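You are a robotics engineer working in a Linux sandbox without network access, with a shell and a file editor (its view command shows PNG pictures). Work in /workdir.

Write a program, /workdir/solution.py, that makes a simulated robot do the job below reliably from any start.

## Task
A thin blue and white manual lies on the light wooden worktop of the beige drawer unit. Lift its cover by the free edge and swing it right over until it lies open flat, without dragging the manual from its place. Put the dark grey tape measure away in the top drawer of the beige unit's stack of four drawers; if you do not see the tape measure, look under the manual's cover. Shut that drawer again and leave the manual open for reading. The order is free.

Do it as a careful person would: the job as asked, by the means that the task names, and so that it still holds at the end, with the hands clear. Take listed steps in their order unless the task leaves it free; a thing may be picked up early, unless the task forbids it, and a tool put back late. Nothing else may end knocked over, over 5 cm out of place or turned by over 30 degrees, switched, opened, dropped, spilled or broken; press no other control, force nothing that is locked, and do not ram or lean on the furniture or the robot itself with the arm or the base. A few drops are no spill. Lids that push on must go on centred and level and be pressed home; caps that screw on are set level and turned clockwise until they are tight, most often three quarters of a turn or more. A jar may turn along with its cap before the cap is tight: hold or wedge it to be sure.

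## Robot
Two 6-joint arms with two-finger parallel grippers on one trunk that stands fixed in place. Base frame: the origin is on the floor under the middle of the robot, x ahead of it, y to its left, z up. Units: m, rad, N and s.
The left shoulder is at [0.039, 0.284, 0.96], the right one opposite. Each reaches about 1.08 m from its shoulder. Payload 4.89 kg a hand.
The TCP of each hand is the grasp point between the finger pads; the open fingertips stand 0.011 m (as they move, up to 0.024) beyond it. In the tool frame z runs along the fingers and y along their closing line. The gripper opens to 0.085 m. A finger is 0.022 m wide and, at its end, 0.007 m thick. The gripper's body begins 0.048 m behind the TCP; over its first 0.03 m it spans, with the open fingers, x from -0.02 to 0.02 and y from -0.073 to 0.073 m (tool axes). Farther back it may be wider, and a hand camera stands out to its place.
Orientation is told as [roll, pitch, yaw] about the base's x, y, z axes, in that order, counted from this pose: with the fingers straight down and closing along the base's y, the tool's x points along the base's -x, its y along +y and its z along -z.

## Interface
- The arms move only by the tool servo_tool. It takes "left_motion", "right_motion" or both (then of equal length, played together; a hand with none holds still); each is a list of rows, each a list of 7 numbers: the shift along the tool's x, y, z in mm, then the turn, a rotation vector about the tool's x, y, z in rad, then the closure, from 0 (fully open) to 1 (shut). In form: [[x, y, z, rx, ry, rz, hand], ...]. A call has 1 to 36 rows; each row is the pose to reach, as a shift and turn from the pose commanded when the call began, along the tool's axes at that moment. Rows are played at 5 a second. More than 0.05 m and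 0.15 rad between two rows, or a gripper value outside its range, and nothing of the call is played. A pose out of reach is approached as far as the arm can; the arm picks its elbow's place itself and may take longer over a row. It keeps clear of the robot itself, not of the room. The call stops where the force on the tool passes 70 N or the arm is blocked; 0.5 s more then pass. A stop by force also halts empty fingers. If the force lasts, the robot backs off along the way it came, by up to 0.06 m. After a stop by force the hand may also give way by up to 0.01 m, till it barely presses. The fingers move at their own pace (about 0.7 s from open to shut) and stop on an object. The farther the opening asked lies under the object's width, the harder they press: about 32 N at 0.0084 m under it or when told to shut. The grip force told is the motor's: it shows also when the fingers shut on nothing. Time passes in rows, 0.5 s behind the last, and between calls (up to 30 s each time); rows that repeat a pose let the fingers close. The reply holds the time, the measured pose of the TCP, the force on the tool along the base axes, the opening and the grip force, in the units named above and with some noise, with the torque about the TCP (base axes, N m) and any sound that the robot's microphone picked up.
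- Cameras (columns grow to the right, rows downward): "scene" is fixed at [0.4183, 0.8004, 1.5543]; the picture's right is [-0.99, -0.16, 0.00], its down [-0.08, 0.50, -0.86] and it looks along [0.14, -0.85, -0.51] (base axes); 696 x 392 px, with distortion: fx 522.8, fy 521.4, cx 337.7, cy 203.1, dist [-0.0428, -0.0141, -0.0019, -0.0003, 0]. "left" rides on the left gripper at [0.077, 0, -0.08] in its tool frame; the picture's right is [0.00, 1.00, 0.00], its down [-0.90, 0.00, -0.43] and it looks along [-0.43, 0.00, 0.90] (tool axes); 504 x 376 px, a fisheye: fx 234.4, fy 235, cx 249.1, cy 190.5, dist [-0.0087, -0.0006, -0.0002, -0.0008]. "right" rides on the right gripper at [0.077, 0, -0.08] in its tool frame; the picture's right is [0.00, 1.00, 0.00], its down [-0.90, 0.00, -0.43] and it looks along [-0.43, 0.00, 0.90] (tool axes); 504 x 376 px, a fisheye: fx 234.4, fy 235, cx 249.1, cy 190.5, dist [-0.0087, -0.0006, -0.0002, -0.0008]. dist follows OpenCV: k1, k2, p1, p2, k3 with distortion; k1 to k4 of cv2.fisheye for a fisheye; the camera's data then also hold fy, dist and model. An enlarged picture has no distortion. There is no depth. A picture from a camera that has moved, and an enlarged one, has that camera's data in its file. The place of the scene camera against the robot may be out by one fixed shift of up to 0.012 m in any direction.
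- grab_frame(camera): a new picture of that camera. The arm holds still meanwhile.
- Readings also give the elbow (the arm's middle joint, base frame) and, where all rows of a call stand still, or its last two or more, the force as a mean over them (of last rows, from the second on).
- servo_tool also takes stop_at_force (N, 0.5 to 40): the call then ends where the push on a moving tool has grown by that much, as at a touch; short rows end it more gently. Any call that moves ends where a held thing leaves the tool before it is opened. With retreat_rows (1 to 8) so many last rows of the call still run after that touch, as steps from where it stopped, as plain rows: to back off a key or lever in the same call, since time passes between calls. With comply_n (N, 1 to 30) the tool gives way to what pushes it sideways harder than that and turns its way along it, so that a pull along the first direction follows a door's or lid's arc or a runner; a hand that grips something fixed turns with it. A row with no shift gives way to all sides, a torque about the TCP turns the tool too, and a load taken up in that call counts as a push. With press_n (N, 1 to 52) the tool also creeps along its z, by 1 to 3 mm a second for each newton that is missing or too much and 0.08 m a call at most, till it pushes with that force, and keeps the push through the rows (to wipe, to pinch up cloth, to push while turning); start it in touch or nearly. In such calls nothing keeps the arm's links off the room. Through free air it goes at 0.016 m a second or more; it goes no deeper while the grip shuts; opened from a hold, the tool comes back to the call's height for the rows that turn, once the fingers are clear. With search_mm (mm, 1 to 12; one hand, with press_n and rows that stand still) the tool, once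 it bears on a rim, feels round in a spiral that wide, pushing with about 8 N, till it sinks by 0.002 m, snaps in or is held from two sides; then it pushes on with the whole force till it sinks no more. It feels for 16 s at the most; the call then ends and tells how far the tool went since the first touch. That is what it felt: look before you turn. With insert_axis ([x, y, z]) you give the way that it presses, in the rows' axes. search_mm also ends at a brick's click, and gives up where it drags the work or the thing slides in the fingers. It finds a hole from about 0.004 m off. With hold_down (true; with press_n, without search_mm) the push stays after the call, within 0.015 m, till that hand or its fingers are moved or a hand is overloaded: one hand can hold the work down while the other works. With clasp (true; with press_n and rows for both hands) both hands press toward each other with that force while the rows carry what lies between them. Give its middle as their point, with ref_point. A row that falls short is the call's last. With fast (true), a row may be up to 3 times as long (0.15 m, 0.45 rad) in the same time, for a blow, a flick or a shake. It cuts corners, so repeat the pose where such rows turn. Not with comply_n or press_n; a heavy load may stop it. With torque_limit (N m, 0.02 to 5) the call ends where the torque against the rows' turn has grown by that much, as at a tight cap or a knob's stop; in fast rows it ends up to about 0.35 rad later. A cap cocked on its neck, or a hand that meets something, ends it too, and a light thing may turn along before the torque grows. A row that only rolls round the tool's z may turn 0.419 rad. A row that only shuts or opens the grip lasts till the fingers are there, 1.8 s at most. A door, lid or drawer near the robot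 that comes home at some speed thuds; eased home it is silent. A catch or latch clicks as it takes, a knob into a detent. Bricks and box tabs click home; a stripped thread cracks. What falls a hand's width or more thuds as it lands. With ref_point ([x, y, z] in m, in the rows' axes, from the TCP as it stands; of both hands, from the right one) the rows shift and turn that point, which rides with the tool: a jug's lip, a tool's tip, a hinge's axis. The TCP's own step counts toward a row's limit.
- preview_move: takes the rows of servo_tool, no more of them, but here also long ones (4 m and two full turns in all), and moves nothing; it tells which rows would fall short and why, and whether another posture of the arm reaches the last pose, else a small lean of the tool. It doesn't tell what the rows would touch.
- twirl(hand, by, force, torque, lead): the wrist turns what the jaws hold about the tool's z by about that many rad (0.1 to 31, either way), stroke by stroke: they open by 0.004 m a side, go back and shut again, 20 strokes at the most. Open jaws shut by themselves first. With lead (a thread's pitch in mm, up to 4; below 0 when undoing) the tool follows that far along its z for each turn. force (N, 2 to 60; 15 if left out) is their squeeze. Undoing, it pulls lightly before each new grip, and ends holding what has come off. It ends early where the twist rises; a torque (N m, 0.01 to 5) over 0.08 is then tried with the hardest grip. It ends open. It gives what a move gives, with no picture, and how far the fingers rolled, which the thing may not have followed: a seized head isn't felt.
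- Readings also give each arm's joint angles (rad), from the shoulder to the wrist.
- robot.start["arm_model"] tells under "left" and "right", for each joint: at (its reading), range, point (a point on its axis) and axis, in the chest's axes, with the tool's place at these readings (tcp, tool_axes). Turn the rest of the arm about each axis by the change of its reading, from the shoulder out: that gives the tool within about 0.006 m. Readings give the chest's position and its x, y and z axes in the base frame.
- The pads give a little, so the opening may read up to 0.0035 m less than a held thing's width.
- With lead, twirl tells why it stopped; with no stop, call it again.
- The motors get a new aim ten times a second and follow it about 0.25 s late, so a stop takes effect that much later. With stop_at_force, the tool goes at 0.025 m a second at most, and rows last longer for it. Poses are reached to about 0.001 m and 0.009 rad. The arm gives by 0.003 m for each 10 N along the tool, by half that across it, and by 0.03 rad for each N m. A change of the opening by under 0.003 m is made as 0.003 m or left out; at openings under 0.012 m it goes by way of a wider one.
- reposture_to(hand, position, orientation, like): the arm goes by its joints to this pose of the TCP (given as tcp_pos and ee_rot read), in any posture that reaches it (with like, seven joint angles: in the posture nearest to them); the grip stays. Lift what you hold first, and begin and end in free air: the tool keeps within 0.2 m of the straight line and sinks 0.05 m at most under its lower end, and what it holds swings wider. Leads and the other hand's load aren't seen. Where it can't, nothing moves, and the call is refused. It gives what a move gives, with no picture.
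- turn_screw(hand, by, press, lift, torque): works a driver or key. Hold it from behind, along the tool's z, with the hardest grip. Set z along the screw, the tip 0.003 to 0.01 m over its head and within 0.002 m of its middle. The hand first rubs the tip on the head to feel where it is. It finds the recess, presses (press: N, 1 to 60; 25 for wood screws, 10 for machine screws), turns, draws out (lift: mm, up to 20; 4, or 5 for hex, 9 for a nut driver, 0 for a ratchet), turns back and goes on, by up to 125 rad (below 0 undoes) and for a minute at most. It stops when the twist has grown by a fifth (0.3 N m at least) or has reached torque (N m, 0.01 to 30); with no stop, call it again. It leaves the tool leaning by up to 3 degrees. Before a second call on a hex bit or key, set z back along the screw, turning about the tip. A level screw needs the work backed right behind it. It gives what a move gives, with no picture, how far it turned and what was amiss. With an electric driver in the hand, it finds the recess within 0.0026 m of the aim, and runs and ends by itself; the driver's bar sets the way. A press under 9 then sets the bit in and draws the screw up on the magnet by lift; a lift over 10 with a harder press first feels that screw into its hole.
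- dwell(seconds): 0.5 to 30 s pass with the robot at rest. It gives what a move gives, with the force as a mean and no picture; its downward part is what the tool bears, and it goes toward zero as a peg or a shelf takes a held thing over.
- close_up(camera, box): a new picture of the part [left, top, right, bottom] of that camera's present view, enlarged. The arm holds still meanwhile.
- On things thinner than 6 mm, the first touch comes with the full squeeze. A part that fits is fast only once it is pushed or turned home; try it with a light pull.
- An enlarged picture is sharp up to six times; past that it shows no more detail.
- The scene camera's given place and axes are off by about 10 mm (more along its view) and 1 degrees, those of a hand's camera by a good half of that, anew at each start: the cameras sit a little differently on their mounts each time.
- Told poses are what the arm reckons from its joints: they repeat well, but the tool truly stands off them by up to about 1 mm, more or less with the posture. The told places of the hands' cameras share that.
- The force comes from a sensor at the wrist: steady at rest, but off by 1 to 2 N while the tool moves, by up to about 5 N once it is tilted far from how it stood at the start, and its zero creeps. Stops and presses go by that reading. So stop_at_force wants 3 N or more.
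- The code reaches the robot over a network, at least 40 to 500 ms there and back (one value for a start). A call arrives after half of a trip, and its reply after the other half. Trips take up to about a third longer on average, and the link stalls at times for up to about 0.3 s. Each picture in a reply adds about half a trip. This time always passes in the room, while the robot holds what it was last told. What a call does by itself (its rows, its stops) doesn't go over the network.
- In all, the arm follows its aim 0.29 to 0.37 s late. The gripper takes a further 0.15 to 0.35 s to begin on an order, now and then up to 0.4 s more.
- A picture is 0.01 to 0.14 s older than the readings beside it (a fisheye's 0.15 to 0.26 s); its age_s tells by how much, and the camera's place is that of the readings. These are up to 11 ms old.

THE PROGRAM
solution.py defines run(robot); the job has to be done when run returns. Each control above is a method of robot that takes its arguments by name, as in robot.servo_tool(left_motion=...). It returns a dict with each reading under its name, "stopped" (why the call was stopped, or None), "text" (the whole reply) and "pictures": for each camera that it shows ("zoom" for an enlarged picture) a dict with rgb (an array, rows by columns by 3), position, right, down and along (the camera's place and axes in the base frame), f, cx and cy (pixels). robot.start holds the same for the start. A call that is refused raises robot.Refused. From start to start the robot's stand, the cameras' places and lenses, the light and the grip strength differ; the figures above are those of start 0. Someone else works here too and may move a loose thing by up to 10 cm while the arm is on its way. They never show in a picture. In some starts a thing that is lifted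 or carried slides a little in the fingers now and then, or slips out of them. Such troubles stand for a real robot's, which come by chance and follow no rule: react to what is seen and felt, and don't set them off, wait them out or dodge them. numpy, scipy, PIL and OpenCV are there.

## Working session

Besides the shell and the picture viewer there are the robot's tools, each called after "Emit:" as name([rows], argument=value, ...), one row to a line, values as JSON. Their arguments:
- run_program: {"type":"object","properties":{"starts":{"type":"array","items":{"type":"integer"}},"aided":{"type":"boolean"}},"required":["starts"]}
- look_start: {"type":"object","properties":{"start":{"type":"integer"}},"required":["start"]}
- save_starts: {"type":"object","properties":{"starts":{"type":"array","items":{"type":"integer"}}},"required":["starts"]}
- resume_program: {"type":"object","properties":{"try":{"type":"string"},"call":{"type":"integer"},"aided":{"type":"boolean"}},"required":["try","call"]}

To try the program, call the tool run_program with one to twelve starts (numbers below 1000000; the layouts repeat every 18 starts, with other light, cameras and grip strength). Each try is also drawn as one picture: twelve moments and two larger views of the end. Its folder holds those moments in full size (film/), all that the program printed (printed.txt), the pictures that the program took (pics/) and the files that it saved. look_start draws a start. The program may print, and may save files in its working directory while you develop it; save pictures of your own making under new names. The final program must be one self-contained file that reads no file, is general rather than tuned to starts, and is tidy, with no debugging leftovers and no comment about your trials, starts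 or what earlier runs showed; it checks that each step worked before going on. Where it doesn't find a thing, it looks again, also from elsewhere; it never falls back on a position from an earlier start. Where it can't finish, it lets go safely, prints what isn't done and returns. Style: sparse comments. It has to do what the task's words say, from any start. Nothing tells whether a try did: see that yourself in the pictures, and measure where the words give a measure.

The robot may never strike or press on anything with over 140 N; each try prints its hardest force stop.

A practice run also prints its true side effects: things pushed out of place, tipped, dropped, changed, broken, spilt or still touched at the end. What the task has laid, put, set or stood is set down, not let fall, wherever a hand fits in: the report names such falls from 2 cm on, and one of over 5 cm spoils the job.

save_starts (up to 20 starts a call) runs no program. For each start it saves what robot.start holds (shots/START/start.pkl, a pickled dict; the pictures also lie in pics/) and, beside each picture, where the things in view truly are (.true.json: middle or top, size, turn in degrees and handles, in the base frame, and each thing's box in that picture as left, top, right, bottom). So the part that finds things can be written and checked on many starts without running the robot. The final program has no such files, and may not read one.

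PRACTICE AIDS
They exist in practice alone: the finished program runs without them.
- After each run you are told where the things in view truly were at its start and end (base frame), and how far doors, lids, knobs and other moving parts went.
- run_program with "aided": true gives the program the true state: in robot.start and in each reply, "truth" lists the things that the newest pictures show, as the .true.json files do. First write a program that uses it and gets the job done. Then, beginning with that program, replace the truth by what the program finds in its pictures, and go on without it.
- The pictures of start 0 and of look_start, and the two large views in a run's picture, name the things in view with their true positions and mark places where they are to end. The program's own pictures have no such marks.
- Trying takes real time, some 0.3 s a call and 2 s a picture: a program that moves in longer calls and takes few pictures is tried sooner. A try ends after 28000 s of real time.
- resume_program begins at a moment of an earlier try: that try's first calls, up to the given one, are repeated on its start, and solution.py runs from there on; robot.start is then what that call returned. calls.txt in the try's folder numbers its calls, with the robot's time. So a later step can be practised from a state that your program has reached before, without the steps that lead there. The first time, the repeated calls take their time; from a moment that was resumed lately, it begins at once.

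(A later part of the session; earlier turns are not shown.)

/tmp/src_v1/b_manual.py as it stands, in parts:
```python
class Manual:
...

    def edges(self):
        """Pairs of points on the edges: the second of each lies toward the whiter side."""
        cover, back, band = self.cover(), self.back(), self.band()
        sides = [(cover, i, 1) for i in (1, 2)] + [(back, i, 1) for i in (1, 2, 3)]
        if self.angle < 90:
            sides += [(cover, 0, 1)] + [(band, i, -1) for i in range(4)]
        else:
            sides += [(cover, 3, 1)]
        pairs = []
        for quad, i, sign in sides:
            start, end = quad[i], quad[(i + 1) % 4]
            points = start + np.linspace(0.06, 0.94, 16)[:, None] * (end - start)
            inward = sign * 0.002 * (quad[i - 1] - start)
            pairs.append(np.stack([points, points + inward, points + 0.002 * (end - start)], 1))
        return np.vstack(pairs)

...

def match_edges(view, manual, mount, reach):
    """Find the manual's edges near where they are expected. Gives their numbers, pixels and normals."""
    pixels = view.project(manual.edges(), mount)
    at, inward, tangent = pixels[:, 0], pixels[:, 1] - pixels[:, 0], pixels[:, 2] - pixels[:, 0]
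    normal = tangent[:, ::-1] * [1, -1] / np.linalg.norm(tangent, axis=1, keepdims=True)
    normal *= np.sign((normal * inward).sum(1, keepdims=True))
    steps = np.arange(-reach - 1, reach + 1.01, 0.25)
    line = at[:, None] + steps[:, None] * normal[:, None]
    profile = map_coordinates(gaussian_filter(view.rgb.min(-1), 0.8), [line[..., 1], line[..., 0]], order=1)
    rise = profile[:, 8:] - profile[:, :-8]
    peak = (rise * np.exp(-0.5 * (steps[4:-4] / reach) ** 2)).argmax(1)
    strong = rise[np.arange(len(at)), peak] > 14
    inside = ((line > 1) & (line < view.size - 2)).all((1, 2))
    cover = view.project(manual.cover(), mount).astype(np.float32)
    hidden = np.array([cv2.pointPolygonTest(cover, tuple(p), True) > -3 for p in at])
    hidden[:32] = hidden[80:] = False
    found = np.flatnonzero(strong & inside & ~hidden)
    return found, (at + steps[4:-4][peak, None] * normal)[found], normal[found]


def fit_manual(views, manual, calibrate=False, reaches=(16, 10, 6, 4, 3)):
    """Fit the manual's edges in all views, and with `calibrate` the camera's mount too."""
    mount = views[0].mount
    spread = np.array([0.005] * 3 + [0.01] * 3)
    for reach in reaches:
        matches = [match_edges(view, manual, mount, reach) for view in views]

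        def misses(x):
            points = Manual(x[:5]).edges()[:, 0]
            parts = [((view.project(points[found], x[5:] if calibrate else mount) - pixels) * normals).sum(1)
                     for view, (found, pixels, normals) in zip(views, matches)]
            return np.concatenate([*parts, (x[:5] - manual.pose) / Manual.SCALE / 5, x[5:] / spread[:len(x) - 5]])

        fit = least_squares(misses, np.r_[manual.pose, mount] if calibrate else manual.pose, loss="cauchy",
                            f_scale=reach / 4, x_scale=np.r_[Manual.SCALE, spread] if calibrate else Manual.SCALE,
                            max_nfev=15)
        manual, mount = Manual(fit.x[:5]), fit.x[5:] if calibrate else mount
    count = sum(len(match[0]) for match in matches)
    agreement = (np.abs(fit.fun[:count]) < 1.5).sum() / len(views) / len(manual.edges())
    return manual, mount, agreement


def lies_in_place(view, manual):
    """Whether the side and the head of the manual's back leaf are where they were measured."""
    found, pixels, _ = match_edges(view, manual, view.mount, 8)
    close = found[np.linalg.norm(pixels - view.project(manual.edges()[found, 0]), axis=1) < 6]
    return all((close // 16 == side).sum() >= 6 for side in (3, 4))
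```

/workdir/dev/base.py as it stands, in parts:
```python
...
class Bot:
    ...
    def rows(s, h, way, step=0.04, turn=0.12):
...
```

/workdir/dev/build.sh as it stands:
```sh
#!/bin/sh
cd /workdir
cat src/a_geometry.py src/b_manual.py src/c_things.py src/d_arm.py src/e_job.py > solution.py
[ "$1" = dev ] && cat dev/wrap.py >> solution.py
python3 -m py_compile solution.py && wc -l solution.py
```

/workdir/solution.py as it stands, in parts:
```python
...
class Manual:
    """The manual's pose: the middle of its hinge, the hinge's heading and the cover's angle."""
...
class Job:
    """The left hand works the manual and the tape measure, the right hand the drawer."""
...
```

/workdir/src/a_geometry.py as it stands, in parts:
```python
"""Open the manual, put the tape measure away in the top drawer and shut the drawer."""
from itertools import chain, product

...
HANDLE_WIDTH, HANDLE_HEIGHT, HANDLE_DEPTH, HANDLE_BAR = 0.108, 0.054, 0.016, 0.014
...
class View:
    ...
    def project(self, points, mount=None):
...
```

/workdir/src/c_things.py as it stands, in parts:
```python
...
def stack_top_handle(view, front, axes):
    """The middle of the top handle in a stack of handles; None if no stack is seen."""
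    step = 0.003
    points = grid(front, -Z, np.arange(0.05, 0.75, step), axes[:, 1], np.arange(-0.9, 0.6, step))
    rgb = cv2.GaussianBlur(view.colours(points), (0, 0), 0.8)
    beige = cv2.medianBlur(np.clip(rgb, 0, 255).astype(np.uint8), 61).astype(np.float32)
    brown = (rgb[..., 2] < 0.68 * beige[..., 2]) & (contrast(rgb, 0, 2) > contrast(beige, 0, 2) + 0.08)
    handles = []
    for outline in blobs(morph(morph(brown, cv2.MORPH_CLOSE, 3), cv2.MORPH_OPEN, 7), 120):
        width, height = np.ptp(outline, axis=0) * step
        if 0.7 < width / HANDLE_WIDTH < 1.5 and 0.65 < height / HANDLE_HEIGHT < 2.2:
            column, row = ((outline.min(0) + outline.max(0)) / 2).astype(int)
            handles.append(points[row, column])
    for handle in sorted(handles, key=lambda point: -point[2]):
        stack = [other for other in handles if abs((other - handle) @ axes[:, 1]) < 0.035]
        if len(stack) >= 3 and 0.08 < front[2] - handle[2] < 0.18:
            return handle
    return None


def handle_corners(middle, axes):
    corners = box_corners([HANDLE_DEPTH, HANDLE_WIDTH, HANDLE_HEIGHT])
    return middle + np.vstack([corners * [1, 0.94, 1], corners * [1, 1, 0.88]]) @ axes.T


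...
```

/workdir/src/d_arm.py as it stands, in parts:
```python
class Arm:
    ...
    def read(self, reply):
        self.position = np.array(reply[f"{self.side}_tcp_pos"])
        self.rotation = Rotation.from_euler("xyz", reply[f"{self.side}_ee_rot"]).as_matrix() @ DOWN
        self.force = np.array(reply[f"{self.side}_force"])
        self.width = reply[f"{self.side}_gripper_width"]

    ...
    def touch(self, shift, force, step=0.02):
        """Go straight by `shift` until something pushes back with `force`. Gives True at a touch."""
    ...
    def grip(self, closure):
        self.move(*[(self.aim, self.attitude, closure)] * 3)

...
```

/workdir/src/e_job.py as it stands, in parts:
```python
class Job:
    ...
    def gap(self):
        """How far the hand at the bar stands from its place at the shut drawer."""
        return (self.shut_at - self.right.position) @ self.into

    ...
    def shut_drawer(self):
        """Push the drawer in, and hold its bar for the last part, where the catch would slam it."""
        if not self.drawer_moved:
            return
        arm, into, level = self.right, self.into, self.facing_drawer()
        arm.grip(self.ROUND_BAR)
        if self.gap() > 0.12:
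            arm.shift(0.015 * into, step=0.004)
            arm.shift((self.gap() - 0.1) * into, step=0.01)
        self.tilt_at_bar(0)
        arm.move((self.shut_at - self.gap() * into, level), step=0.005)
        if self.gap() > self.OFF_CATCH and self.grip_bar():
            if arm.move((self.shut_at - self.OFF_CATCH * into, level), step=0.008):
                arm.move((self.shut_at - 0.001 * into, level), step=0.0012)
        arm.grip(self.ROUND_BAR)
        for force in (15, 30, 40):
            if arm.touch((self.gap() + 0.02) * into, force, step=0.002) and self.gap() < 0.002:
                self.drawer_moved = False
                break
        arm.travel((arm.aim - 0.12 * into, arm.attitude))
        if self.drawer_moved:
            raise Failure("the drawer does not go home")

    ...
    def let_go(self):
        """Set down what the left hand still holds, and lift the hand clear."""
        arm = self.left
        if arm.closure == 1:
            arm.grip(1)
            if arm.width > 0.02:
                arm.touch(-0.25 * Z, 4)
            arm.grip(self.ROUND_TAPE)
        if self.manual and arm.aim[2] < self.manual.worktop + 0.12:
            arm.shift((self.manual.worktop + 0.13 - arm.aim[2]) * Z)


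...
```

View /workdir/view/m.png

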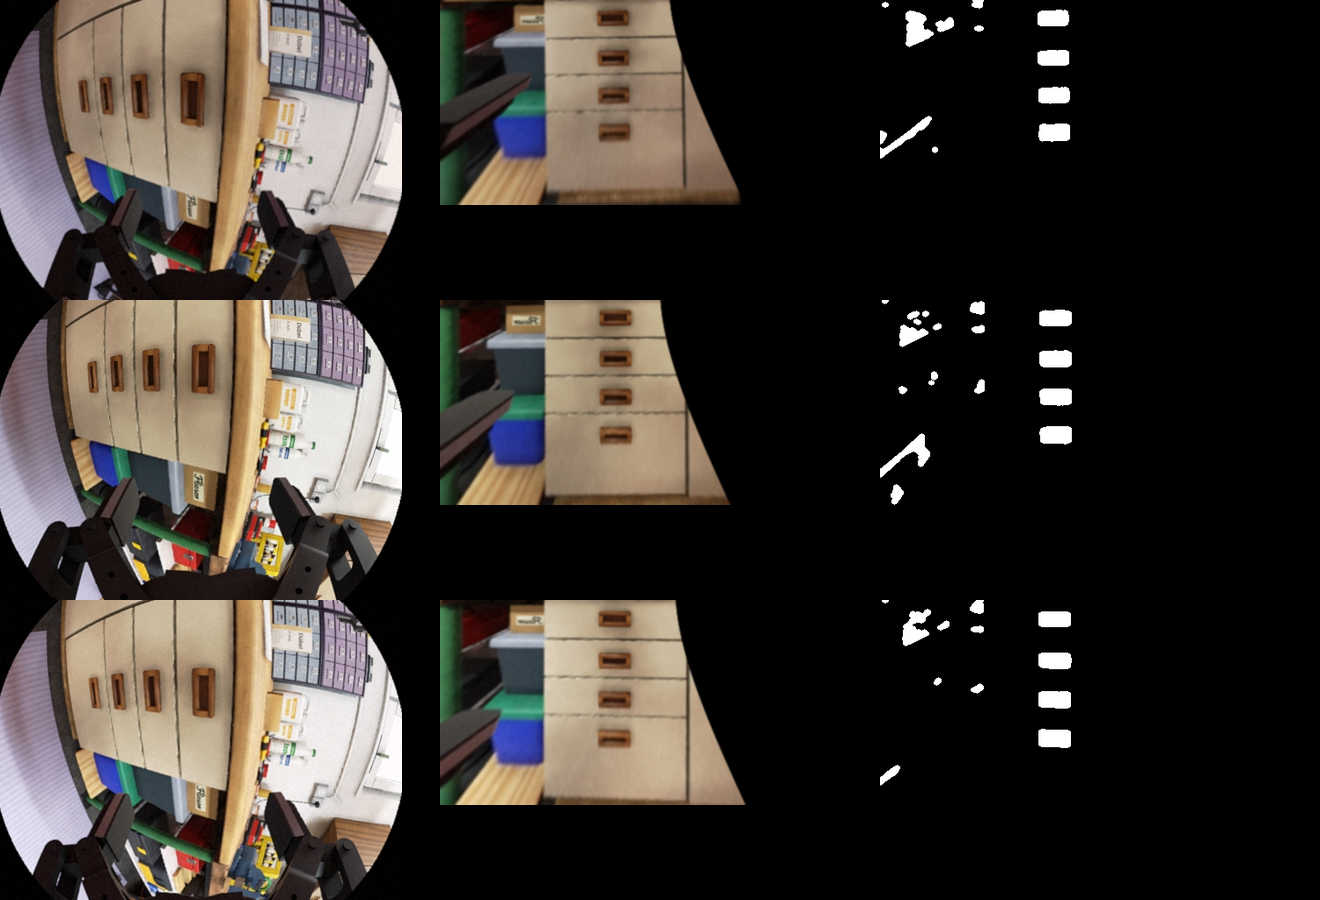

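```bash
cd /workdir && python3 - <<'EOF'
p='src/c_things.py'; s=open(p).read()
old=s[s.index("        if 0.7 < width / HANDLE_WIDTH < 1.5"):s.index("def handle_corners")]
new='''        square = cv2.contourArea(outline) * step ** 2 > 0.7 * width * height
        if square and 0.7 < width / HANDLE_WIDTH < 1.5 and 0.65 < height / HANDLE_HEIGHT < 2.2:
            column, row = ((outline.min(0) + outline.max(0)) / 2).astype(int)
            handles.append(points[row, column])
    stacks = [[other for other in handles if abs((other - handle) @ axes[:, 1]) < 0.025] for handle in handles]
    for stack in sorted(stacks, key=len, reverse=True):
        top = max(stack, key=lambda point: point[2])
        if len(stack) >= 3 and 0.08 < front[2] - top[2] < 0.18:
            return top
    return None


'''
s=s.replace(old,new); open(p,'w').write(s)
EOF
python3 dev/stress.py 60 front 017; python3 dev/stress.py 3 front 01[1456]
```

```text
front 240 min [-4. -1.] med [-1. -0.] max [2. 1.] FAIL 0 []
stack 240 min [-4.5 -2.   1. ] med [-1.  4.  4.] max [2.5 7.  7. ] FAIL 0 []
handle 240 min [ 5.1 -1.6 -0.3] med [12.8  0.3  0. ] max [21.5  3.3  1.1] FAIL 0 []
front 87 min [-20.  -1.] med [0. 1.] max [4. 5.] FAIL 0 []
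stack 87 min [-18.9 -11.  -23. ] med [ 0.6 -3.6  4. ] max [ 6.7  9.7 28. ] FAIL 0 []
handle 84 min [-2.9 -1.2 -1.1] med [15.   0.8  0.4] max [24.2  5.3  1.1] FAIL 0 []
```

```bash
cd /workdir && cat > dev/fault.py <<'EOF'


# test harness: plays mishaps into the calls, to try the recovery paths
_run2 = run
def run(robot):
    import inspect, collections
    n = collections.Counter()
    def lose(key, rows, upto, out_mm, opened, extra=None):
        r = robot.servo_tool(**{key: rows[:upto]})
        if extra: r = robot.servo_tool(**{key: extra})
        robot.servo_tool(**{key: [[0, 0, 0, 0, 0, 0, opened]] * 3})
        robot.servo_tool(**{key: [[0, 0, -out_mm / 2, 0, 0, 0, opened], [0, 0, -out_mm, 0, 0, 0, opened]]})
        r = robot.servo_tool(**{key: [[0, 0, 0, 0, 0, 0, 1]] * 3})
        r['stopped'] = 'FAULT the held thing left the tool'
        return r
    class F:
        Refused = robot.Refused; start = robot.start
        def __getattr__(s, name): return getattr(robot, name)
        def servo_tool(s, **kw):
            who = [f.function for f in inspect.stack()[1:8]]
            key = [k for k in kw if k.endswith('motion')][0]; rows = kw[key]
            if 'swing_cover' in who and rows[0][6] == 1 and len(rows) > 20:
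                n['swing'] += 1
                if n['swing'] <= len(FAULT.get('swing', [])): return lose(key, rows, FAULT['swing'][n['swing'] - 1], 20, .8)
            if 'pull_drawer' in who and 'shift' in who:
                n['pull'] += 1
                if n['pull'] in FAULT.get('pull', []): return lose(key, rows, 3, 22, .64)
            if 'set_in_drawer' in who and 'touch' not in who and 'grip' not in who:
                n['carry'] += 1
                if n['carry'] <= len(FAULT.get('carry', [])):
                    share, rv = FAULT['carry'][n['carry'] - 1]
                    k = int(np.ceil(np.linalg.norm(rv) / .12))
                    return lose(key, rows, max(1, int(share * len(rows))), 1, 0, [[0, 0, 0, *(np.array(rv) * (i + 1) / k).tolist(), 1] for i in range(k)])
            return robot.servo_tool(**kw)
    pc, po = Job.pinch_cover, Job.pull_off_catch
    def pinch(self):
        n['pinch'] += 1
        if n['pinch'] <= len(FAULT.get('pinch', [])):
            global lies_in_place
            keep, lies_in_place = lies_in_place, lambda *a: True
            self.manual = Manual(self.manual.pose + FAULT['pinch'][n['pinch'] - 1])
            try: return pc(self)
            finally: lies_in_place = keep
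        return pc(self)
    def off(self, brace):
        n['catch'] += 1
        return po(self, -0.002 if n['catch'] <= FAULT.get('catch', 0) else brace)
    Job.pinch_cover, Job.pull_off_catch = pinch, off
    try: _run2(F())
    finally: Job.pinch_cover, Job.pull_off_catch = pc, po
EOF
cat > dev/fbuild.sh <<'EOF'
#!/bin/sh
cd /workdir; dev/build.sh dev; echo "FAULT = $1" >> solution.py; cat dev/fault.py >> solution.py; python3 -m py_compile solution.py
EOF
chmod +x dev/fbuild.sh; dev/fbuild.sh "dict(pinch=[[0,.03,.02,0,0]], swing=[12], catch=1, pull=[2], carry=[(.15,[0,0,.9]),(.33,[0,0,-.5]),(.55,[0,0,0])])"
```

```text
933 solution.py
```

Emit:
run_program(starts=[28,48])

```text
start 28: the program crashed; ended at 60 s after 52 calls; force stops 0; side effects: none; picture: runs/018_start28/film.png
truly, at the start (base frame, m): manual cover middle [0.93, 0.189, 0.924], turned to 32.7 degrees (shut 0.0, open 178.0); beige unit top drawer middle [0.952, -0.111, 0.742], slid to 0.0 (shut 0.0, open 0.4); tape measure middle [0.938, 0.205, 0.899], turned 0.0 degrees
truly, at the end (base frame, m): manual cover middle [0.931, 0.188, 0.924], turned to 32.8 degrees (shut 0.0, open 178.0); beige unit top drawer middle [0.952, -0.111, 0.742], slid to 0.0 (shut 0.0, open 0.4); tape measure middle [0.938, 0.204, 0.899], turned 0.0 degrees; manual middle [0.93, 0.199, 0.882], turned 90.0 degrees; box middle [1.15, 0.09, 0.96], turned -90.0 degrees; wire connector middle [1.264, 0.194, 1.12], turned -94.0 degrees; washer middle [1.264, 0.197, 1.046], turned -87.0 degrees; wall plug middle [1.264, 0.087, 1.118], turned -88.0 degrees; wall plug middle [1.264, 0.083, 1.049], turned -88.0 degrees; hex bolt middle [1.264, 0.085, 1.172], turned -93.0 degrees; lower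 right rack top row first drawer middle [1.286, 0.196, 1.056], slid to 0.0 (shut 0.0, open 0.122); upper right rack bottom row first drawer middle [1.286, 0.196, 1.125], slid to -0.0 (shut 0.0, open 0.122); lower right rack top row second drawer middle [1.286, 0.085, 1.056], slid to 0.0 (shut 0.0, open 0.122); upper right rack bottom row second drawer middle [1.286, 0.085, 1.125], slid to 0.0 (shut 0.0, open 0.122); lower right rack third row first drawer middle [1.286, 0.196, 1.005], slid to -0.0 (shut 0.0, open 0.122); brake pad middle [1.287, 0.2, 1.167], turned -94.0 degrees
truly, parts that move: manual cover turns from 0 (shut) to 178 (open) degrees: 32.7 at the start, 32.7 to 74.7 on the way, 32.8 at the end; beige unit top drawer slides from 0 (shut) to 400 (open) mm: 0 at the start, 0 to 0 on the way, 0 at the end; beige unit wide drawer slides from 0 (shut) to 400 (open) mm: 0 at the start, 0 to 0 on the way, 0 at the end; lower left rack third row third drawer slides from 0 (shut) to 122 (open) mm: -0 at the start, -0 to -0 on the way, -0 at the end; lower left rack top row third drawer slides from 0 (shut) to 122 (open) mm: -0 at the start, -0 to -0 on the way, -0 at the end; lower left rack second row third drawer slides from 0 (shut) to 122 (open) mm: 0 at the start, 0 to 0 on the way, 0 at the end; lower right rack third row first drawer slides from 0 (shut) to 122 (open) mm: -0 at the start, -0 to -0 on the way, -0 at the end; lower right rack second row first drawer slides from 0 (shut) to 122 (open) mm: -0 at the start, -0 to -0 on the way, -0 at the end
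ount] if calibrate else manual.pose, loss="cauchy",
                        f_scale=reach / 4, x_scale=np.r_[Manual.SCALE, spread] if calibrate else Manual.SCALE,
                        max_nfev=15)
    return func(*args, **kwargs)
    result = trf(vector_fun.fun, vector_fun.jac, x0, f0, J0, lb, ub, ftol, xtol,
                 gtol, max_nfev, x_scale, loss_function, tr_solver,
                 tr_options.copy(), verbose, callback=callback_wrapped)
    return trf_no_bounds(
        fun, jac, x0, f0, J0, ftol, xtol, gtol, max_nfev, x_scale,
        loss_function, tr_solver, tr_options, verbose, callback=callback)
    f_new = fun(x_new)
    self._update_fun()
    ~~~~~~~~~~~~~~~~^^
    self.f = self.fun_wrapped(xp_copy(self.x))
             ~~~~~~~~~~~~~~~~^^^^^^^^^^^^^^^^^
    return np.atleast_1d(self.fun(x))
                         ~~~~~~~~^^^
    return self.f(x, *self.args, **self.kwargs)
           ~~~~~~^^^^^^^^^^^^^^^^^^^^^^^^^^^^^^
  File "solution.py", line 263, in misses
    parts = [((view.project(points[found], x[5:] if calibrate else mount) - pixels) * normals).sum(1)
                            ~~~~~~^^^^^^^
IndexError: index 96 is out of bounds for axis 0 with size 96

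start 48: the program ran to its end; ended at 384 s after 247 calls; force stops 0; side effects: tape measure was dropped, not set down; tape measure was let fall 21 cm into its place; picture: runs/018_start48/film.png
truly, at the start (base frame, m): manual cover middle [0.88, 0.139, 0.924], turned to 32.7 degrees (shut 0.0, open 178.0); beige unit top drawer middle [0.902, -0.161, 0.742], slid to 0.0 (shut 0.0, open 0.4); tape measure middle [0.888, 0.155, 0.899], turned 0.0 degrees
truly, at the end (base frame, m): manual cover middle [0.881, 0.004, 0.888], turned to 178.0 degrees (shut 0.0, open 178.0); beige unit top drawer middle [0.902, -0.161, 0.742], slid to -0.0 (shut 0.0, open 0.4); tape measure middle [0.906, -0.245, 0.728], turned -8.0 degrees; spanner middle [0.825, -0.055, 0.716], turned -92.0 degrees; spanner middle [0.869, -0.06, 0.716], turned -90.0 degrees; spanner middle [0.916, -0.076, 0.716], turned -89.0 degrees; beige unit second drawer middle [0.904, -0.161, 0.606], slid to 0.0 (shut 0.0, open 0.4)
truly, parts that move: manual cover turns from 0 (shut) to 178 (open) degrees: 32.7 at the start, 32.7 to 178 on the way, 178 at the end; beige unit top drawer slides from 0 (shut) to 400 (open) mm: 0 at the start, 0 to 276.1 on the way, -0 at the end; beige unit wide drawer slides from 0 (shut) to 400 (open) mm: 0 at the start, 0 to 0 on the way, 0 at the end; lower left rack third row third drawer slides from 0 (shut) to 122 (open) mm: -0 at the start, -0 to -0 on the way, -0 at the end; lower left rack top row third drawer slides from 0 (shut) to 122 (open) mm: -0 at the start, -0 to -0 on the way, -0 at the end; lower left rack second row third drawer slides from 0 (shut) to 122 (open) mm: 0 at the start, 0 to 0 on the way, 0 at the end; lower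 left rack bottom row third drawer slides from 0 (shut) to 122 (open) mm: 0 at the start, 0 to 0 on the way, 0 at the end; upper left rack bottom row third drawer slides from 0 (shut) to 122 (open) mm: 0 at the start, 0 to 0 on the way, 0 at the end
```

```bash
cd /workdir && grep -v "^previ\|^grab_\|^close" runs/018_start48/out.txt | sed -e 's/move<//; s/<stow_tape//; s/<open_drawer//; s/<open_manual//; s/^servo //; s/rot \[[^]]*\] //; s/the force on the tool changed.*/TOUCH/' | cut -c1-150 | awk 'NR>8' | grep -v "look_from\|measure_bar" | head -150
```

```text
left pinch_cover<pinch t 20.2 [0.8315, 0.2291, 0.9839] F [-0.5, 0.4, 1.5] w 0.0423   
left pinch_cover<pinch t 23.4 [0.8315, 0.2292, 0.9838] F [-0.4, 0.5, 1.8] w 0.0   
left grip<pinch_cover<pinch t 25.6 [0.8315, 0.2292, 0.9838] F [-0.4, 0.5, 1.8] w 0.0423   
left travel<pinch_cover<pinch t 27.4 [0.8018, 0.2746, 1.133] F [-0.2, 0.8, 1.1] w 0.0423   
   = spot_manual [ 0.8875  0.0751  0.8791 -0.113  32.5616]
   = fit_manual [ 0.881   0.0765  0.8842 -0.0241 32.9337] [-0.0078 -0.0037  0.0014 -0.0133  0.007  -0.0008] 0.9
   = fit_manual [ 0.8816  0.0763  0.8836 -0.0034 32.8875] [-0.0081 -0.0037  0.0021 -0.0134  0.0079 -0.0012] 0.8625
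left travel<pinch_cover<pinch t 45.4 [0.8015, 0.2447, 0.9927] F [-0.8, 0.4, 2.0] w 0.0423   
   = lies_in_place True
left pinch_cover<pinch t 49.0 [0.8314, 0.1983, 0.9638] F [-0.8, 0.5, 1.2] w 0.0423   
left pinch_cover<pinch t 52.4 [0.8314, 0.1983, 0.9638] F [-0.9, 1.0, 1.2] w 0.002   
left swing_cover t 60.6 [0.8217, 0.1196, 1.0418] F [0.2, 0.3, 0.8] w 0.002 FAULT the held thing left the tool  
left grip<swing_cover t 62.4 [0.8217, 0.1196, 1.0418] F [-0.2, 0.3, 0.5] w 0.0168   
left travel<swing_cover t 64.2 [0.7971, 0.131, 1.1637] F [0.2, 0.1, 0.1] w 0.0168   
   = fit_manual [  0.8728   0.0476   0.9269  -0.3484 178.    ] [-0.0081 -0.0037  0.0021 -0.0134  0.0079 -0.0012] 0.19791666666666666
   = fit_manual [  0.8647   0.0479   0.9246  -0.5867 178.    ] [-0.0081 -0.0037  0.0021 -0.0134  0.0079 -0.0012] 0.23958333333333334
   = spot_manual [ 0.8872  0.0752  0.8791 -0.3286 32.5949]
   = fit_manual [ 0.8822  0.0764  0.8831 -0.2873 32.9317] [-0.0081 -0.0037  0.0021 -0.0134  0.0079 -0.0012] 0.9
   = fit_manual [ 0.8813  0.0763  0.8839 -0.2944 32.9381] [-0.0083 -0.0036  0.0015 -0.0132  0.0087 -0.0005] 0.85625
left travel<pinch_cover<pinch t 85.7 [0.802, 0.2451, 0.9936] F [-0.6, 0.5, 1.1] w 0.0428   
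   = lies_in_place True
left pinch_cover<pinch t 89.4 [0.8319, 0.199, 0.9644] F [-0.4, 0.3, 2.0] w 0.0428   
left pinch_cover<pinch t 92.0 [0.8319, 0.199, 0.9642] F [-0.4, 0.6, 1.8] w 0.002   
left swing_cover t 97.6 [0.8308, 0.003, 1.0121] F [-0.9, -0.1, -0.2] w 0.002   
left grip<swing_cover t 99.4 [0.8317, 0.0037, 1.0112] F [0.6, -0.1, -1.4] w 0.0168   
left swing_cover t 105.0 [0.8306, -0.0287, 0.9236] F [-0.1, -0.4, -0.8] w 0.0851   
left swing_cover t 107.2 [0.8306, -0.0539, 0.9237] F [0.3, -0.3, -1.1] w 0.0851   
left travel<swing_cover t 108.6 [0.8013, -0.0534, 1.0236] F [0.9, -0.6, -1.1] w 0.0851   
   = fit_manual [  0.8816   0.0758   0.8876  -0.3998 178.869 ] [-0.0083 -0.0036  0.0015 -0.0132  0.0087 -0.0005] 1.0
   = spot_tape [array([0.8834, 0.1551, 0.9139])]
   = measure_tape [0.8822 0.1554 0.0472]
   = worktop_front [0.6927 0.15   0.8809] 0.09999999999999964
right travel<flip_wrist t 116.0 [0.3598, -0.12, 1.12] F [-1.0, 0.4, -0.8] w 0.0851   
repos right reposture<flip_wrist t 118.6 [0.4201, -0.0999, 1.15] F [-2.5, 0.7, -1.2] w 0.0851   [-0.056, -0.398, 0.0, 2.232, 0.267, -0.555, -1.569]
   = stack_top_handle [ 0.6932 -0.162   0.7709]
   = measure_handle [ 0.7125 -0.1665  0.7687]
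   = measure_handle [ 0.7124 -0.1472  0.7672]
right travel<take_handle t 133.1 [0.638, -0.1569, 0.7881] F [-1.1, -0.1, -1.7] w 0.0305   
right touch<take_handle t 135.8 [0.6773, -0.1568, 0.7878] F [-2.3, 0.1, -2.0] w 0.03 stopped in row 3 (right hand): TOUCH
right shift<take_handle t 136.8 [0.6758, -0.1563, 0.788] F [-1.2, 0.5, -1.4] w 0.0305   
right grip<take_handle t 138.5 [0.6758, -0.1563, 0.7881] F [-1.1, 0.5, -1.2] w 0.0224   
right touch<take_handle t 140.8 [0.6763, -0.187, 0.7881] F [-1.4, 1.2, -1.7] w 0.0224 stopped in row 3 (right hand): TOUCH
right grip<grip_bar<take_handle t 142.7 [0.6762, -0.187, 0.7876] F [-1.0, 0.3, -1.1] w 0.014   
right shift<pull_off_catch<off t 143.9 [0.6762, -0.187, 0.7876] F [-1.6, -3.7, -0.9] w 0.014   
right shift<pull_off_catch<off t 150.1 [0.6378, -0.187, 0.7878] F [3.0, -4.3, -1.7] w 0.014   
right shift<pull_off_catch<off t 151.3 [0.6376, -0.187, 0.7878] F [2.2, 0.3, -1.5] w 0.014   
right grip<pull_off_catch<off t 153.1 [0.6362, -0.1868, 0.7876] F [-0.9, -0.1, -1.5] w 0.0216   
right pull_off_catch<off t 154.8 [0.6358, -0.1568, 0.7879] F [-1.2, -0.2, -1.6] w 0.0216   
right grip<grip_bar<pull_drawer t 156.6 [0.6359, -0.157, 0.7876] F [-1.3, -0.3, -1.2] w 0.014   
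right shift<pull_drawer t 158.8 [0.5881, -0.1572, 0.7875] F [2.0, 0.8, -1.5] w 0.014   
right shift<pull_drawer t 165.6 [0.5396, -0.1576, 0.7876] F [-1.1, 0.4, -1.1] w 0.0 FAULT the held thing left the tool  
right grip<pull_drawer t 167.6 [0.5396, -0.1576, 0.7876] F [-1.0, 0.4, -1.4] w 0.0308   
right grip<shut_drawer t 169.0 [0.5396, -0.1576, 0.7876] F [-1.3, 0.2, -1.3] w 0.0308   
right shift<shut_drawer t 170.6 [0.5542, -0.1568, 0.7874] F [-1.5, 0.0, -1.2] w 0.0308   
right shift<shut_drawer t 172.0 [0.5759, -0.1568, 0.7872] F [-5.4, 0.3, -0.2] w 0.0308   
right grip<tilt_at_bar<shut_drawer t 173.4 [0.576, -0.1568, 0.7872] F [-5.4, 0.4, -0.5] w 0.0308   
right travel<tilt_at_bar<shut_drawer t 174.4 [0.5746, -0.157, 0.7874] F [-1.4, -0.1, -1.7] w 0.0308   
right shut_drawer t 175.4 [0.5746, -0.157, 0.7882] F [-1.5, -0.4, -1.5] w 0.0308   
right grip<grip_bar<shut_drawer t 177.4 [0.5746, -0.157, 0.7874] F [-1.4, 0.6, -1.0] w 0.014   
right shut_drawer t 179.8 [0.6358, -0.1567, 0.7877] F [-5.1, -0.5, -1.1] w 0.014   
right shut_drawer t 187.2 [0.6759, -0.1569, 0.7875] F [-2.2, -2.3, -1.2] w 0.014   
right grip<shut_drawer t 189.0 [0.676, -0.1566, 0.7877] F [-1.7, 0.0, -1.3] w 0.0308   
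right touch<shut_drawer t 190.9 [0.6777, -0.1565, 0.7874] F [-2.1, 0.0, -1.4] w 0.0308 stopped in row 6 (right hand): TOUCH
right travel<shut_drawer t 192.3 [0.5577, -0.157, 0.7884] F [-1.7, 0.3, -0.8] w 0.0308   
right travel t 196.1 [0.5334, -0.1619, 0.7859] F [-1.7, 0.1, -1.5] w 0.0308   
   = stack_top_handle [ 0.6932 -0.159   0.7679]
   = measure_handle [ 0.7126 -0.1664  0.7686]
   = measure_handle [ 0.712  -0.1476  0.767 ]
right travel<take_handle t 211.2 [0.6379, -0.1577, 0.7878] F [-1.7, 0.2, -1.2] w 0.0305   
right touch<take_handle t 214.0 [0.6775, -0.158, 0.7877] F [-1.9, -0.1, -1.3] w 0.0305 stopped in row 3 (right hand): TOUCH
right shift<take_handle t 215.0 [0.676, -0.1577, 0.7878] F [-1.5, -0.1, -1.0] w 0.0305   
right grip<take_handle t 216.8 [0.676, -0.1578, 0.7878] F [-1.4, 0.1, -1.2] w 0.0224   
right touch<take_handle t 219.2 [0.6759, -0.1869, 0.7879] F [-1.8, 1.5, -1.1] w 0.0224 stopped in row 3 (right hand): TOUCH
right grip<grip_bar<take_handle t 221.0 [0.6758, -0.1869, 0.7876] F [-1.8, 0.7, -1.3] w 0.014   
right shift<pull_off_catch<off t 223.6 [0.6756, -0.1874, 0.7876] F [0.3, 30.5, -1.2] w 0.014   
right shift<pull_off_catch<off t 229.8 [0.637, -0.1877, 0.7874] F [2.6, 33.6, -1.1] w 0.014   
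right shift<pull_off_catch<off t 232.5 [0.6366, -0.1872, 0.7874] F [-1.4, -0.1, -1.3] w 0.014   
right grip<pull_off_catch<off t 234.3 [0.6366, -0.1871, 0.7874] F [-1.4, 0.4, -1.2] w 0.0216   
right pull_off_catch<off t 235.7 [0.6365, -0.158, 0.7875] F [-1.5, -0.2, -1.3] w 0.0216   
right grip<grip_bar<pull_drawer t 237.5 [0.6365, -0.1582, 0.7876] F [-1.2, 0.3, -1.6] w 0.014   
right shift<pull_drawer t 239.7 [0.5882, -0.158, 0.7877] F [2.3, -0.7, -1.2] w 0.014   
right shift<pull_drawer t 241.9 [0.538, -0.1583, 0.7878] F [1.6, 1.1, -1.0] w 0.014   
right shift<pull_drawer t 244.1 [0.4878, -0.1582, 0.7876] F [2.9, 0.8, -1.0] w 0.014   
right grip<tilt_at_bar<pull_drawer t 246.6 [0.4877, -0.1582, 0.7876] F [-1.2, 0.5, -1.1] w 0.0308   
right travel<tilt_at_bar<pull_drawer t 247.8 [0.4842, -0.1577, 0.7916] F [-1.0, -0.2, -1.4] w 0.0308   
right grip<grip_bar<pull_drawer t 249.6 [0.4843, -0.1577, 0.7919] F [-0.7, -0.3, -0.4] w 0.0151   
right shift<pull_drawer t 251.8 [0.4353, -0.1578, 0.7917] F [1.8, 0.5, -0.5] w 0.0151   
right shift<pull_drawer t 253.8 [0.3959, -0.1579, 0.7917] F [2.7, 0.5, -1.3] w 0.0151   
right grip<pull_drawer t 256.1 [0.3957, -0.1578, 0.7917] F [-1.0, 0.3, -1.6] w 0.0311   
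   = clearest_spot [ 0.5797 -0.2632  0.7138]
   = spot_tape [array([0.883 , 0.1553, 0.9139])]
   = measure_tape [ 0.8822  0.1554 -0.0722]
   = spot_tape [array([0.8856, 0.1544, 0.9139])]
   = measure_tape [ 0.8834  0.1544 -0.3406]
left pick_tape t 271.3 [0.8833, 0.154, 0.9102] F [0.4, 0.2, 1.0] w 0.0851   
left grip<pick_tape t 273.9 [0.8832, 0.1539, 0.9106] F [-0.5, 0.8, 0.9] w 0.0599   
left shift<pick_tape t 275.7 [0.8835, 0.1541, 0.9504] F [0.4, 0.1, -1.4] w 0.0599   
left set_in_drawer t 286.0 [0.8494, 0.0655, 0.951] F [0.2, -0.2, 0.1] w 0.0 FAULT the held thing left the tool  
left grip<let_go t 287.4 [0.8494, 0.0655, 0.951] F [0.2, 0.0, 0.5] w 0.0   
left grip<let_go t 289.6 [0.8494, 0.0655, 0.9511] F [0.0, 0.1, 0.4] w 0.0809   
left shift<let_go t 291.6 [0.8494, 0.066, 1.0104] F [0.6, 0.1, 0.4] w 0.0809   
   = spot_tape [array([0.8556, 0.0772, 0.9139])]
   = measure_tape [  0.8553   0.0773 -43.7045]
   = spot_tape [array([0.8566, 0.0746, 0.9139])]
   = measure_tape [  0.8546   0.076  -45.178 ]
left pick_tape t 301.3 [0.8541, 0.0759, 0.9099] F [-0.5, 0.1, 1.7] w 0.0851   
left grip<pick_tape t 303.7 [0.8541, 0.076, 0.9101] F [-0.4, 0.3, 1.4] w 0.0608   
left shift<pick_tape t 305.5 [0.8543, 0.0757, 0.9498] F [-0.4, -0.1, -0.6] w 0.0608   
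left set_in_drawer t 315.1 [0.7872, -0.0934, 0.9515] F [0.1, 0.1, 1.0] w 0.0 FAULT the held thing left the tool  
left grip<let_go t 316.5 [0.7872, -0.0934, 0.9515] F [-0.1, 0.2, 1.0] w 0.0   
left grip<let_go t 318.7 [0.7872, -0.0934, 0.9515] F [0.1, 0.2, 0.9] w 0.0809   
left shift<let_go t 320.0 [0.7867, -0.0931, 1.0094] F [-0.6, 0.1, 0.5] w 0.0809   
   = spot_tape [array([ 0.7858, -0.0912,  0.9139])]
   = measure_tape [ 0.7861 -0.0875  8.0284]
   = spot_tape [array([ 0.7864, -0.0931,  0.9139])]
   = measure_tape [ 0.7851 -0.0928  8.4257]
left pick_tape t 329.2 [0.785, -0.0928, 0.9096] F [-0.1, -0.8, 0.9] w 0.0851   
left grip<pick_tape t 331.2 [0.785, -0.0928, 0.9099] F [-0.1, -0.8, 0.9] w 0.0605   
left shift<pick_tape t 333.1 [0.7852, -0.0923, 0.9495] F [0.3, 0.3, -1.6] w 0.0605   
left set_in_drawer t 341.3 [0.6193, -0.2389, 0.9507] F [0.0, 0.3, 0.7] w 0.0 FAULT the held thing left the tool  
left grip<let_go t 342.7 [0.6193, -0.2389, 0.9507] F [0.1, 0.2, 0.8] w 0.0   
left grip<let_go t 345.1 [0.6193, -0.2389, 0.9507] F [0.1, 0.1, 0.6] w 0.0809   
left shift<let_go t 346.3 [0.6194, -0.2386, 1.0099] F [0.5, 0.3, -0.1] w 0.0809   
   = spot_tape [array([ 0.6244, -0.245 ,  0.7438])]
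   = fit_manual [  0.8819   0.0776   0.8877  -0.151  178.8375] [-0.0083 -0.0036  0.0015 -0.0132  0.0087 -0.0005] 1.0
left travel<leave_manual t 355.1 [0.5196, 0.2201, 1.2004] F [0.3, -0.1, 0.6] w 0.0848   
right grip<shut_drawer t 356.5 [0.3957, -0.1579, 0.7916] F [-1.1, -0.2, -1.0] w 0.0311   
right shift<shut_drawer t 358.2 [0.4074, -0.1579, 0.7923] F [-5.0, 0.5, -0.9] w 0.0311   
right shift<shut_drawer t 362.6 [0.578, -0.1578, 0.792] F [-5.2, 1.2, -0.3] w 0.0311   
right grip<tilt_at_bar<shut_drawer t 364.0 [0.578, -0.1578, 0.7921] F [-4.6, 1.1, -0.7] w 0.0311   
right travel<tilt_at_bar<shut_drawer t 365.4 [0.5758, -0.158, 0.7881] F [-1.2, -0.2, -1.1] w 0.0311   
right shut_drawer t 366.4 [0.5758, -0.158, 0.788] F [-1.4, -0.1, -1.1] w 0.0311   
right grip<grip_bar<shut_drawer t 368.4 [0.5758, -0.1579, 0.7875] F [-1.2, 0.2, -0.9] w 0.014   
right shut_drawer t 370.8 [0.6362, -0.1579, 0.7873] F [-4.6, 0.2, -0.7] w 0.014   
right shut_drawer t 378.2 [0.6716, -0.1579, 0.7876] F [-12.9, 1.1, 0.1] w 0.014   
right grip<shut_drawer t 380.4 [0.6716, -0.1579, 0.7876] F [-1.5, 0.3, -1.6] w 0.0308   
right touch<shut_drawer t 382.2 [0.6775, -0.1585, 0.7872] F [-2.1, 0.1, -0.7] w 0.0308 stopped in row 5 (right hand): TOUCH
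right travel<shut_drawer t 383.6 [0.5584, -0.1587, 0.7885] F [-1.1, 0.2, -1.4] w 0.0308   
```

```bash
cd /workdir && python3 - <<'EOF'
p='src/b_manual.py'; s=open(p).read()
s=s.replace('''    def edges(self):
        """Pairs of points on the edges: the second of each lies toward the whiter side."""''','''    def edges(self, face_up):
        """Points on the edges, each with one toward the whiter side and one along the edge."""''')
s=s.replace("        if self.angle < 90:\n            sides += [(cover, 0, 1)]","        if face_up:\n            sides += [(cover, 0, 1)]")
s=s.replace("        pairs = []\n","        triples = []\n").replace("pairs.append(","triples.append(").replace("np.vstack(pairs)","np.vstack(triples)")
s=s.replace('''def match_edges(view, manual, mount, reach):''','''def match_edges(view, manual, face_up, mount, reach):''')
s=s.replace("view.project(manual.edges(), mount)","view.project(manual.edges(face_up), mount)")
s=s.replace('''    mount = views[0].mount
    spread''','''    mount, face_up = views[0].mount, manual.angle < 90
    spread''')
s=s.replace("[match_edges(view, manual, mount, reach) for","[match_edges(view, manual, face_up, mount, reach) for")
s=s.replace("Manual(x[:5]).edges()[:, 0]","Manual(x[:5]).edges(face_up)[:, 0]").replace("len(manual.edges())","len(manual.edges(face_up))")
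s=s.replace("match_edges(view, manual, view.mount, 8)","match_edges(view, manual, True, view.mount, 8)").replace("manual.edges()[found, 0]","manual.edges(True)[found, 0]")
open(p,'w').write(s)
p='src/e_job.py'; s=open(p).read()
s=s.replace('''            if arm.touch((self.gap() + 0.02) * into, force, step=0.002) and self.gap() < 0.002:
                self.drawer_moved = False
                break
''','''            if arm.touch((self.gap() + 0.02) * into, force, step=0.002) and self.gap() < 0.001:
                break
        self.drawer_moved = self.gap() > 0.003
''')
s=s[:s.index("def run(robot):")]+'''def run(robot):
    job = Job(robot)
    steps = (("opening the manual", job.open_manual),
             ("putting the tape measure away", job.stow_tape),
             ("leaving the manual open", job.leave_manual),
             ("shutting the drawer", job.shut_drawer))
    for name, step in steps:
        try:
            step()
        except Exception as reason:
            print(f"Not done: {name}: {reason}")
            with suppress(robot.Refused):
                job.let_go()
'''
s=s.replace('''        """Set down what the left hand still holds, and lift the hand clear."""
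        arm = self.left
''','''        """Release the handle, set down what the left hand still holds, and lift that hand clear."""
        arm = self.left
        if self.right.closure == 1:
            self.right.grip(self.ROUND_BAR)
''')
open(p,'w').write(s)
p='src/a_geometry.py'; s=open(p).read()
s=s.replace("from itertools import","from contextlib import suppress\nfrom itertools import")
open(p,'w').write(s)
EOF
grep -n "edges(" src/b_manual.py; dev/fbuild.sh "dict(pinch=[[0,0,-.016,0,0]], swing=[6,18], catch=1, carry=[(.40,[0,0,1.2]),(.05,[0,.25,0])])"
```

```text
36:    def edges(self, face_up):
97:def match_edges(view, manual, face_up, mount, reach):
99:    pixels = view.project(manual.edges(face_up), mount)
122:        matches = [match_edges(view, manual, face_up, mount, reach) for view in views]
125:            points = Manual(x[:5]).edges(face_up)[:, 0]
135:    agreement = (np.abs(fit.fun[:count]) < 1.5).sum() / len(views) / len(manual.edges(face_up))
141:    found, pixels, _ = match_edges(view, manual, True, view.mount, 8)
142:    close = found[np.linalg.norm(pixels - view.project(manual.edges(True)[found, 0]), axis=1) < 6]
937 solution.py
```

Emit:
run_program(starts=[28,50])

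```text
start 28: the program ran to its end; ended at 355 s after 281 calls; force stops 0; side effects: none; picture: runs/019_start28/film.png
truly, at the start (base frame, m): manual cover middle [0.93, 0.189, 0.924], turned to 32.7 degrees (shut 0.0, open 178.0); beige unit top drawer middle [0.952, -0.111, 0.742], slid to 0.0 (shut 0.0, open 0.4); tape measure middle [0.938, 0.205, 0.899], turned 0.0 degrees
truly, at the end (base frame, m): manual cover middle [0.931, 0.054, 0.888], turned to 178.0 degrees (shut 0.0, open 178.0); beige unit top drawer middle [0.952, -0.111, 0.742], slid to -0.0 (shut 0.0, open 0.4); tape measure middle [0.793, -0.133, 0.895], turned -59.0 degrees; spanner middle [0.875, -0.005, 0.716], turned -92.0 degrees; spanner middle [0.919, -0.01, 0.716], turned -90.0 degrees; spanner middle [0.967, -0.026, 0.716], turned -89.0 degrees; beige unit second drawer middle [0.954, -0.111, 0.606], slid to 0.0 (shut 0.0, open 0.4)
truly, parts that move: manual cover turns from 0 (shut) to 178 (open) degrees: 32.7 at the start, 31.3 to 178 on the way, 178 at the end; beige unit top drawer slides from 0 (shut) to 400 (open) mm: 0 at the start, 0 to 277.6 on the way, -0 at the end; beige unit wide drawer slides from 0 (shut) to 400 (open) mm: 0 at the start, 0 to 0 on the way, 0 at the end; lower left rack second row third drawer slides from 0 (shut) to 122 (open) mm: 0 at the start, 0 to 0 on the way, 0 at the end; lower left rack third row third drawer slides from 0 (shut) to 122 (open) mm: -0 at the start, -0 to -0 on the way, -0 at the end; lower left rack bottom row third drawer slides from 0 (shut) to 122 (open) mm: 0 at the start, 0 to 0 on the way, 0 at the end; lower left rack top row third drawer slides from 0 (shut) to 122 (open) mm: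 -0 at the start, -0 to -0 on the way, -0 at the end; lower right rack second row first drawer slides from 0 (shut) to 122 (open) mm: -0 at the start, -0 to -0 on the way, -0 at the end
Not done: opening the manual: the manual is not to be seen
Not done: putting the tape measure away: the tape measure is not seen in the drawer

start 50: the program ran to its end; ended at 309 s after 222 calls; force stops 0; side effects: none; picture: runs/019_start50/film.png
truly, at the start (base frame, m): manual cover middle [0.93, 0.139, 0.924], turned to 32.7 degrees (shut 0.0, open 178.0); beige unit top drawer middle [0.952, -0.161, 0.742], slid to 0.0 (shut 0.0, open 0.4); tape measure middle [0.938, 0.155, 0.899], turned 0.0 degrees
truly, at the end (base frame, m): manual cover middle [0.929, 0.005, 0.888], turned to 178.0 degrees (shut 0.0, open 178.0); beige unit top drawer middle [0.952, -0.161, 0.742], slid to -0.0 (shut 0.0, open 0.4); tape measure middle [0.909, -0.282, 0.728], turned -90.0 degrees; spanner middle [0.875, -0.055, 0.716], turned -92.0 degrees; spanner middle [0.919, -0.06, 0.716], turned -90.0 degrees; spanner middle [0.966, -0.076, 0.716], turned -89.0 degrees; beige unit second drawer middle [0.954, -0.161, 0.606], slid to 0.0 (shut 0.0, open 0.4)
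truly, parts that move: manual cover turns from 0 (shut) to 178 (open) degrees: 32.7 at the start, 31.2 to 178 on the way, 178 at the end; beige unit top drawer slides from 0 (shut) to 400 (open) mm: 0 at the start, 0 to 275.6 on the way, -0 at the end; beige unit wide drawer slides from 0 (shut) to 400 (open) mm: 0 at the start, 0 to 0 on the way, 0 at the end; lower left rack second row third drawer slides from 0 (shut) to 122 (open) mm: 0 at the start, 0 to 0 on the way, 0 at the end; lower left rack third row third drawer slides from 0 (shut) to 122 (open) mm: -0 at the start, -0 to -0 on the way, -0 at the end; lower left rack bottom row third drawer slides from 0 (shut) to 122 (open) mm: 0 at the start, 0 to 0 on the way, 0 at the end; lower left rack top row third drawer slides from 0 (shut) to 122 (open) mm: -0 at the start, -0 to -0 on the way, -0 at the end; lower right rack second row first drawer slides from 0 (shut) to 122 (open) mm: -0 at the start, -0 to -0 on the way, -0 at the end
Not done: opening the manual: the manual is not to be seen
```

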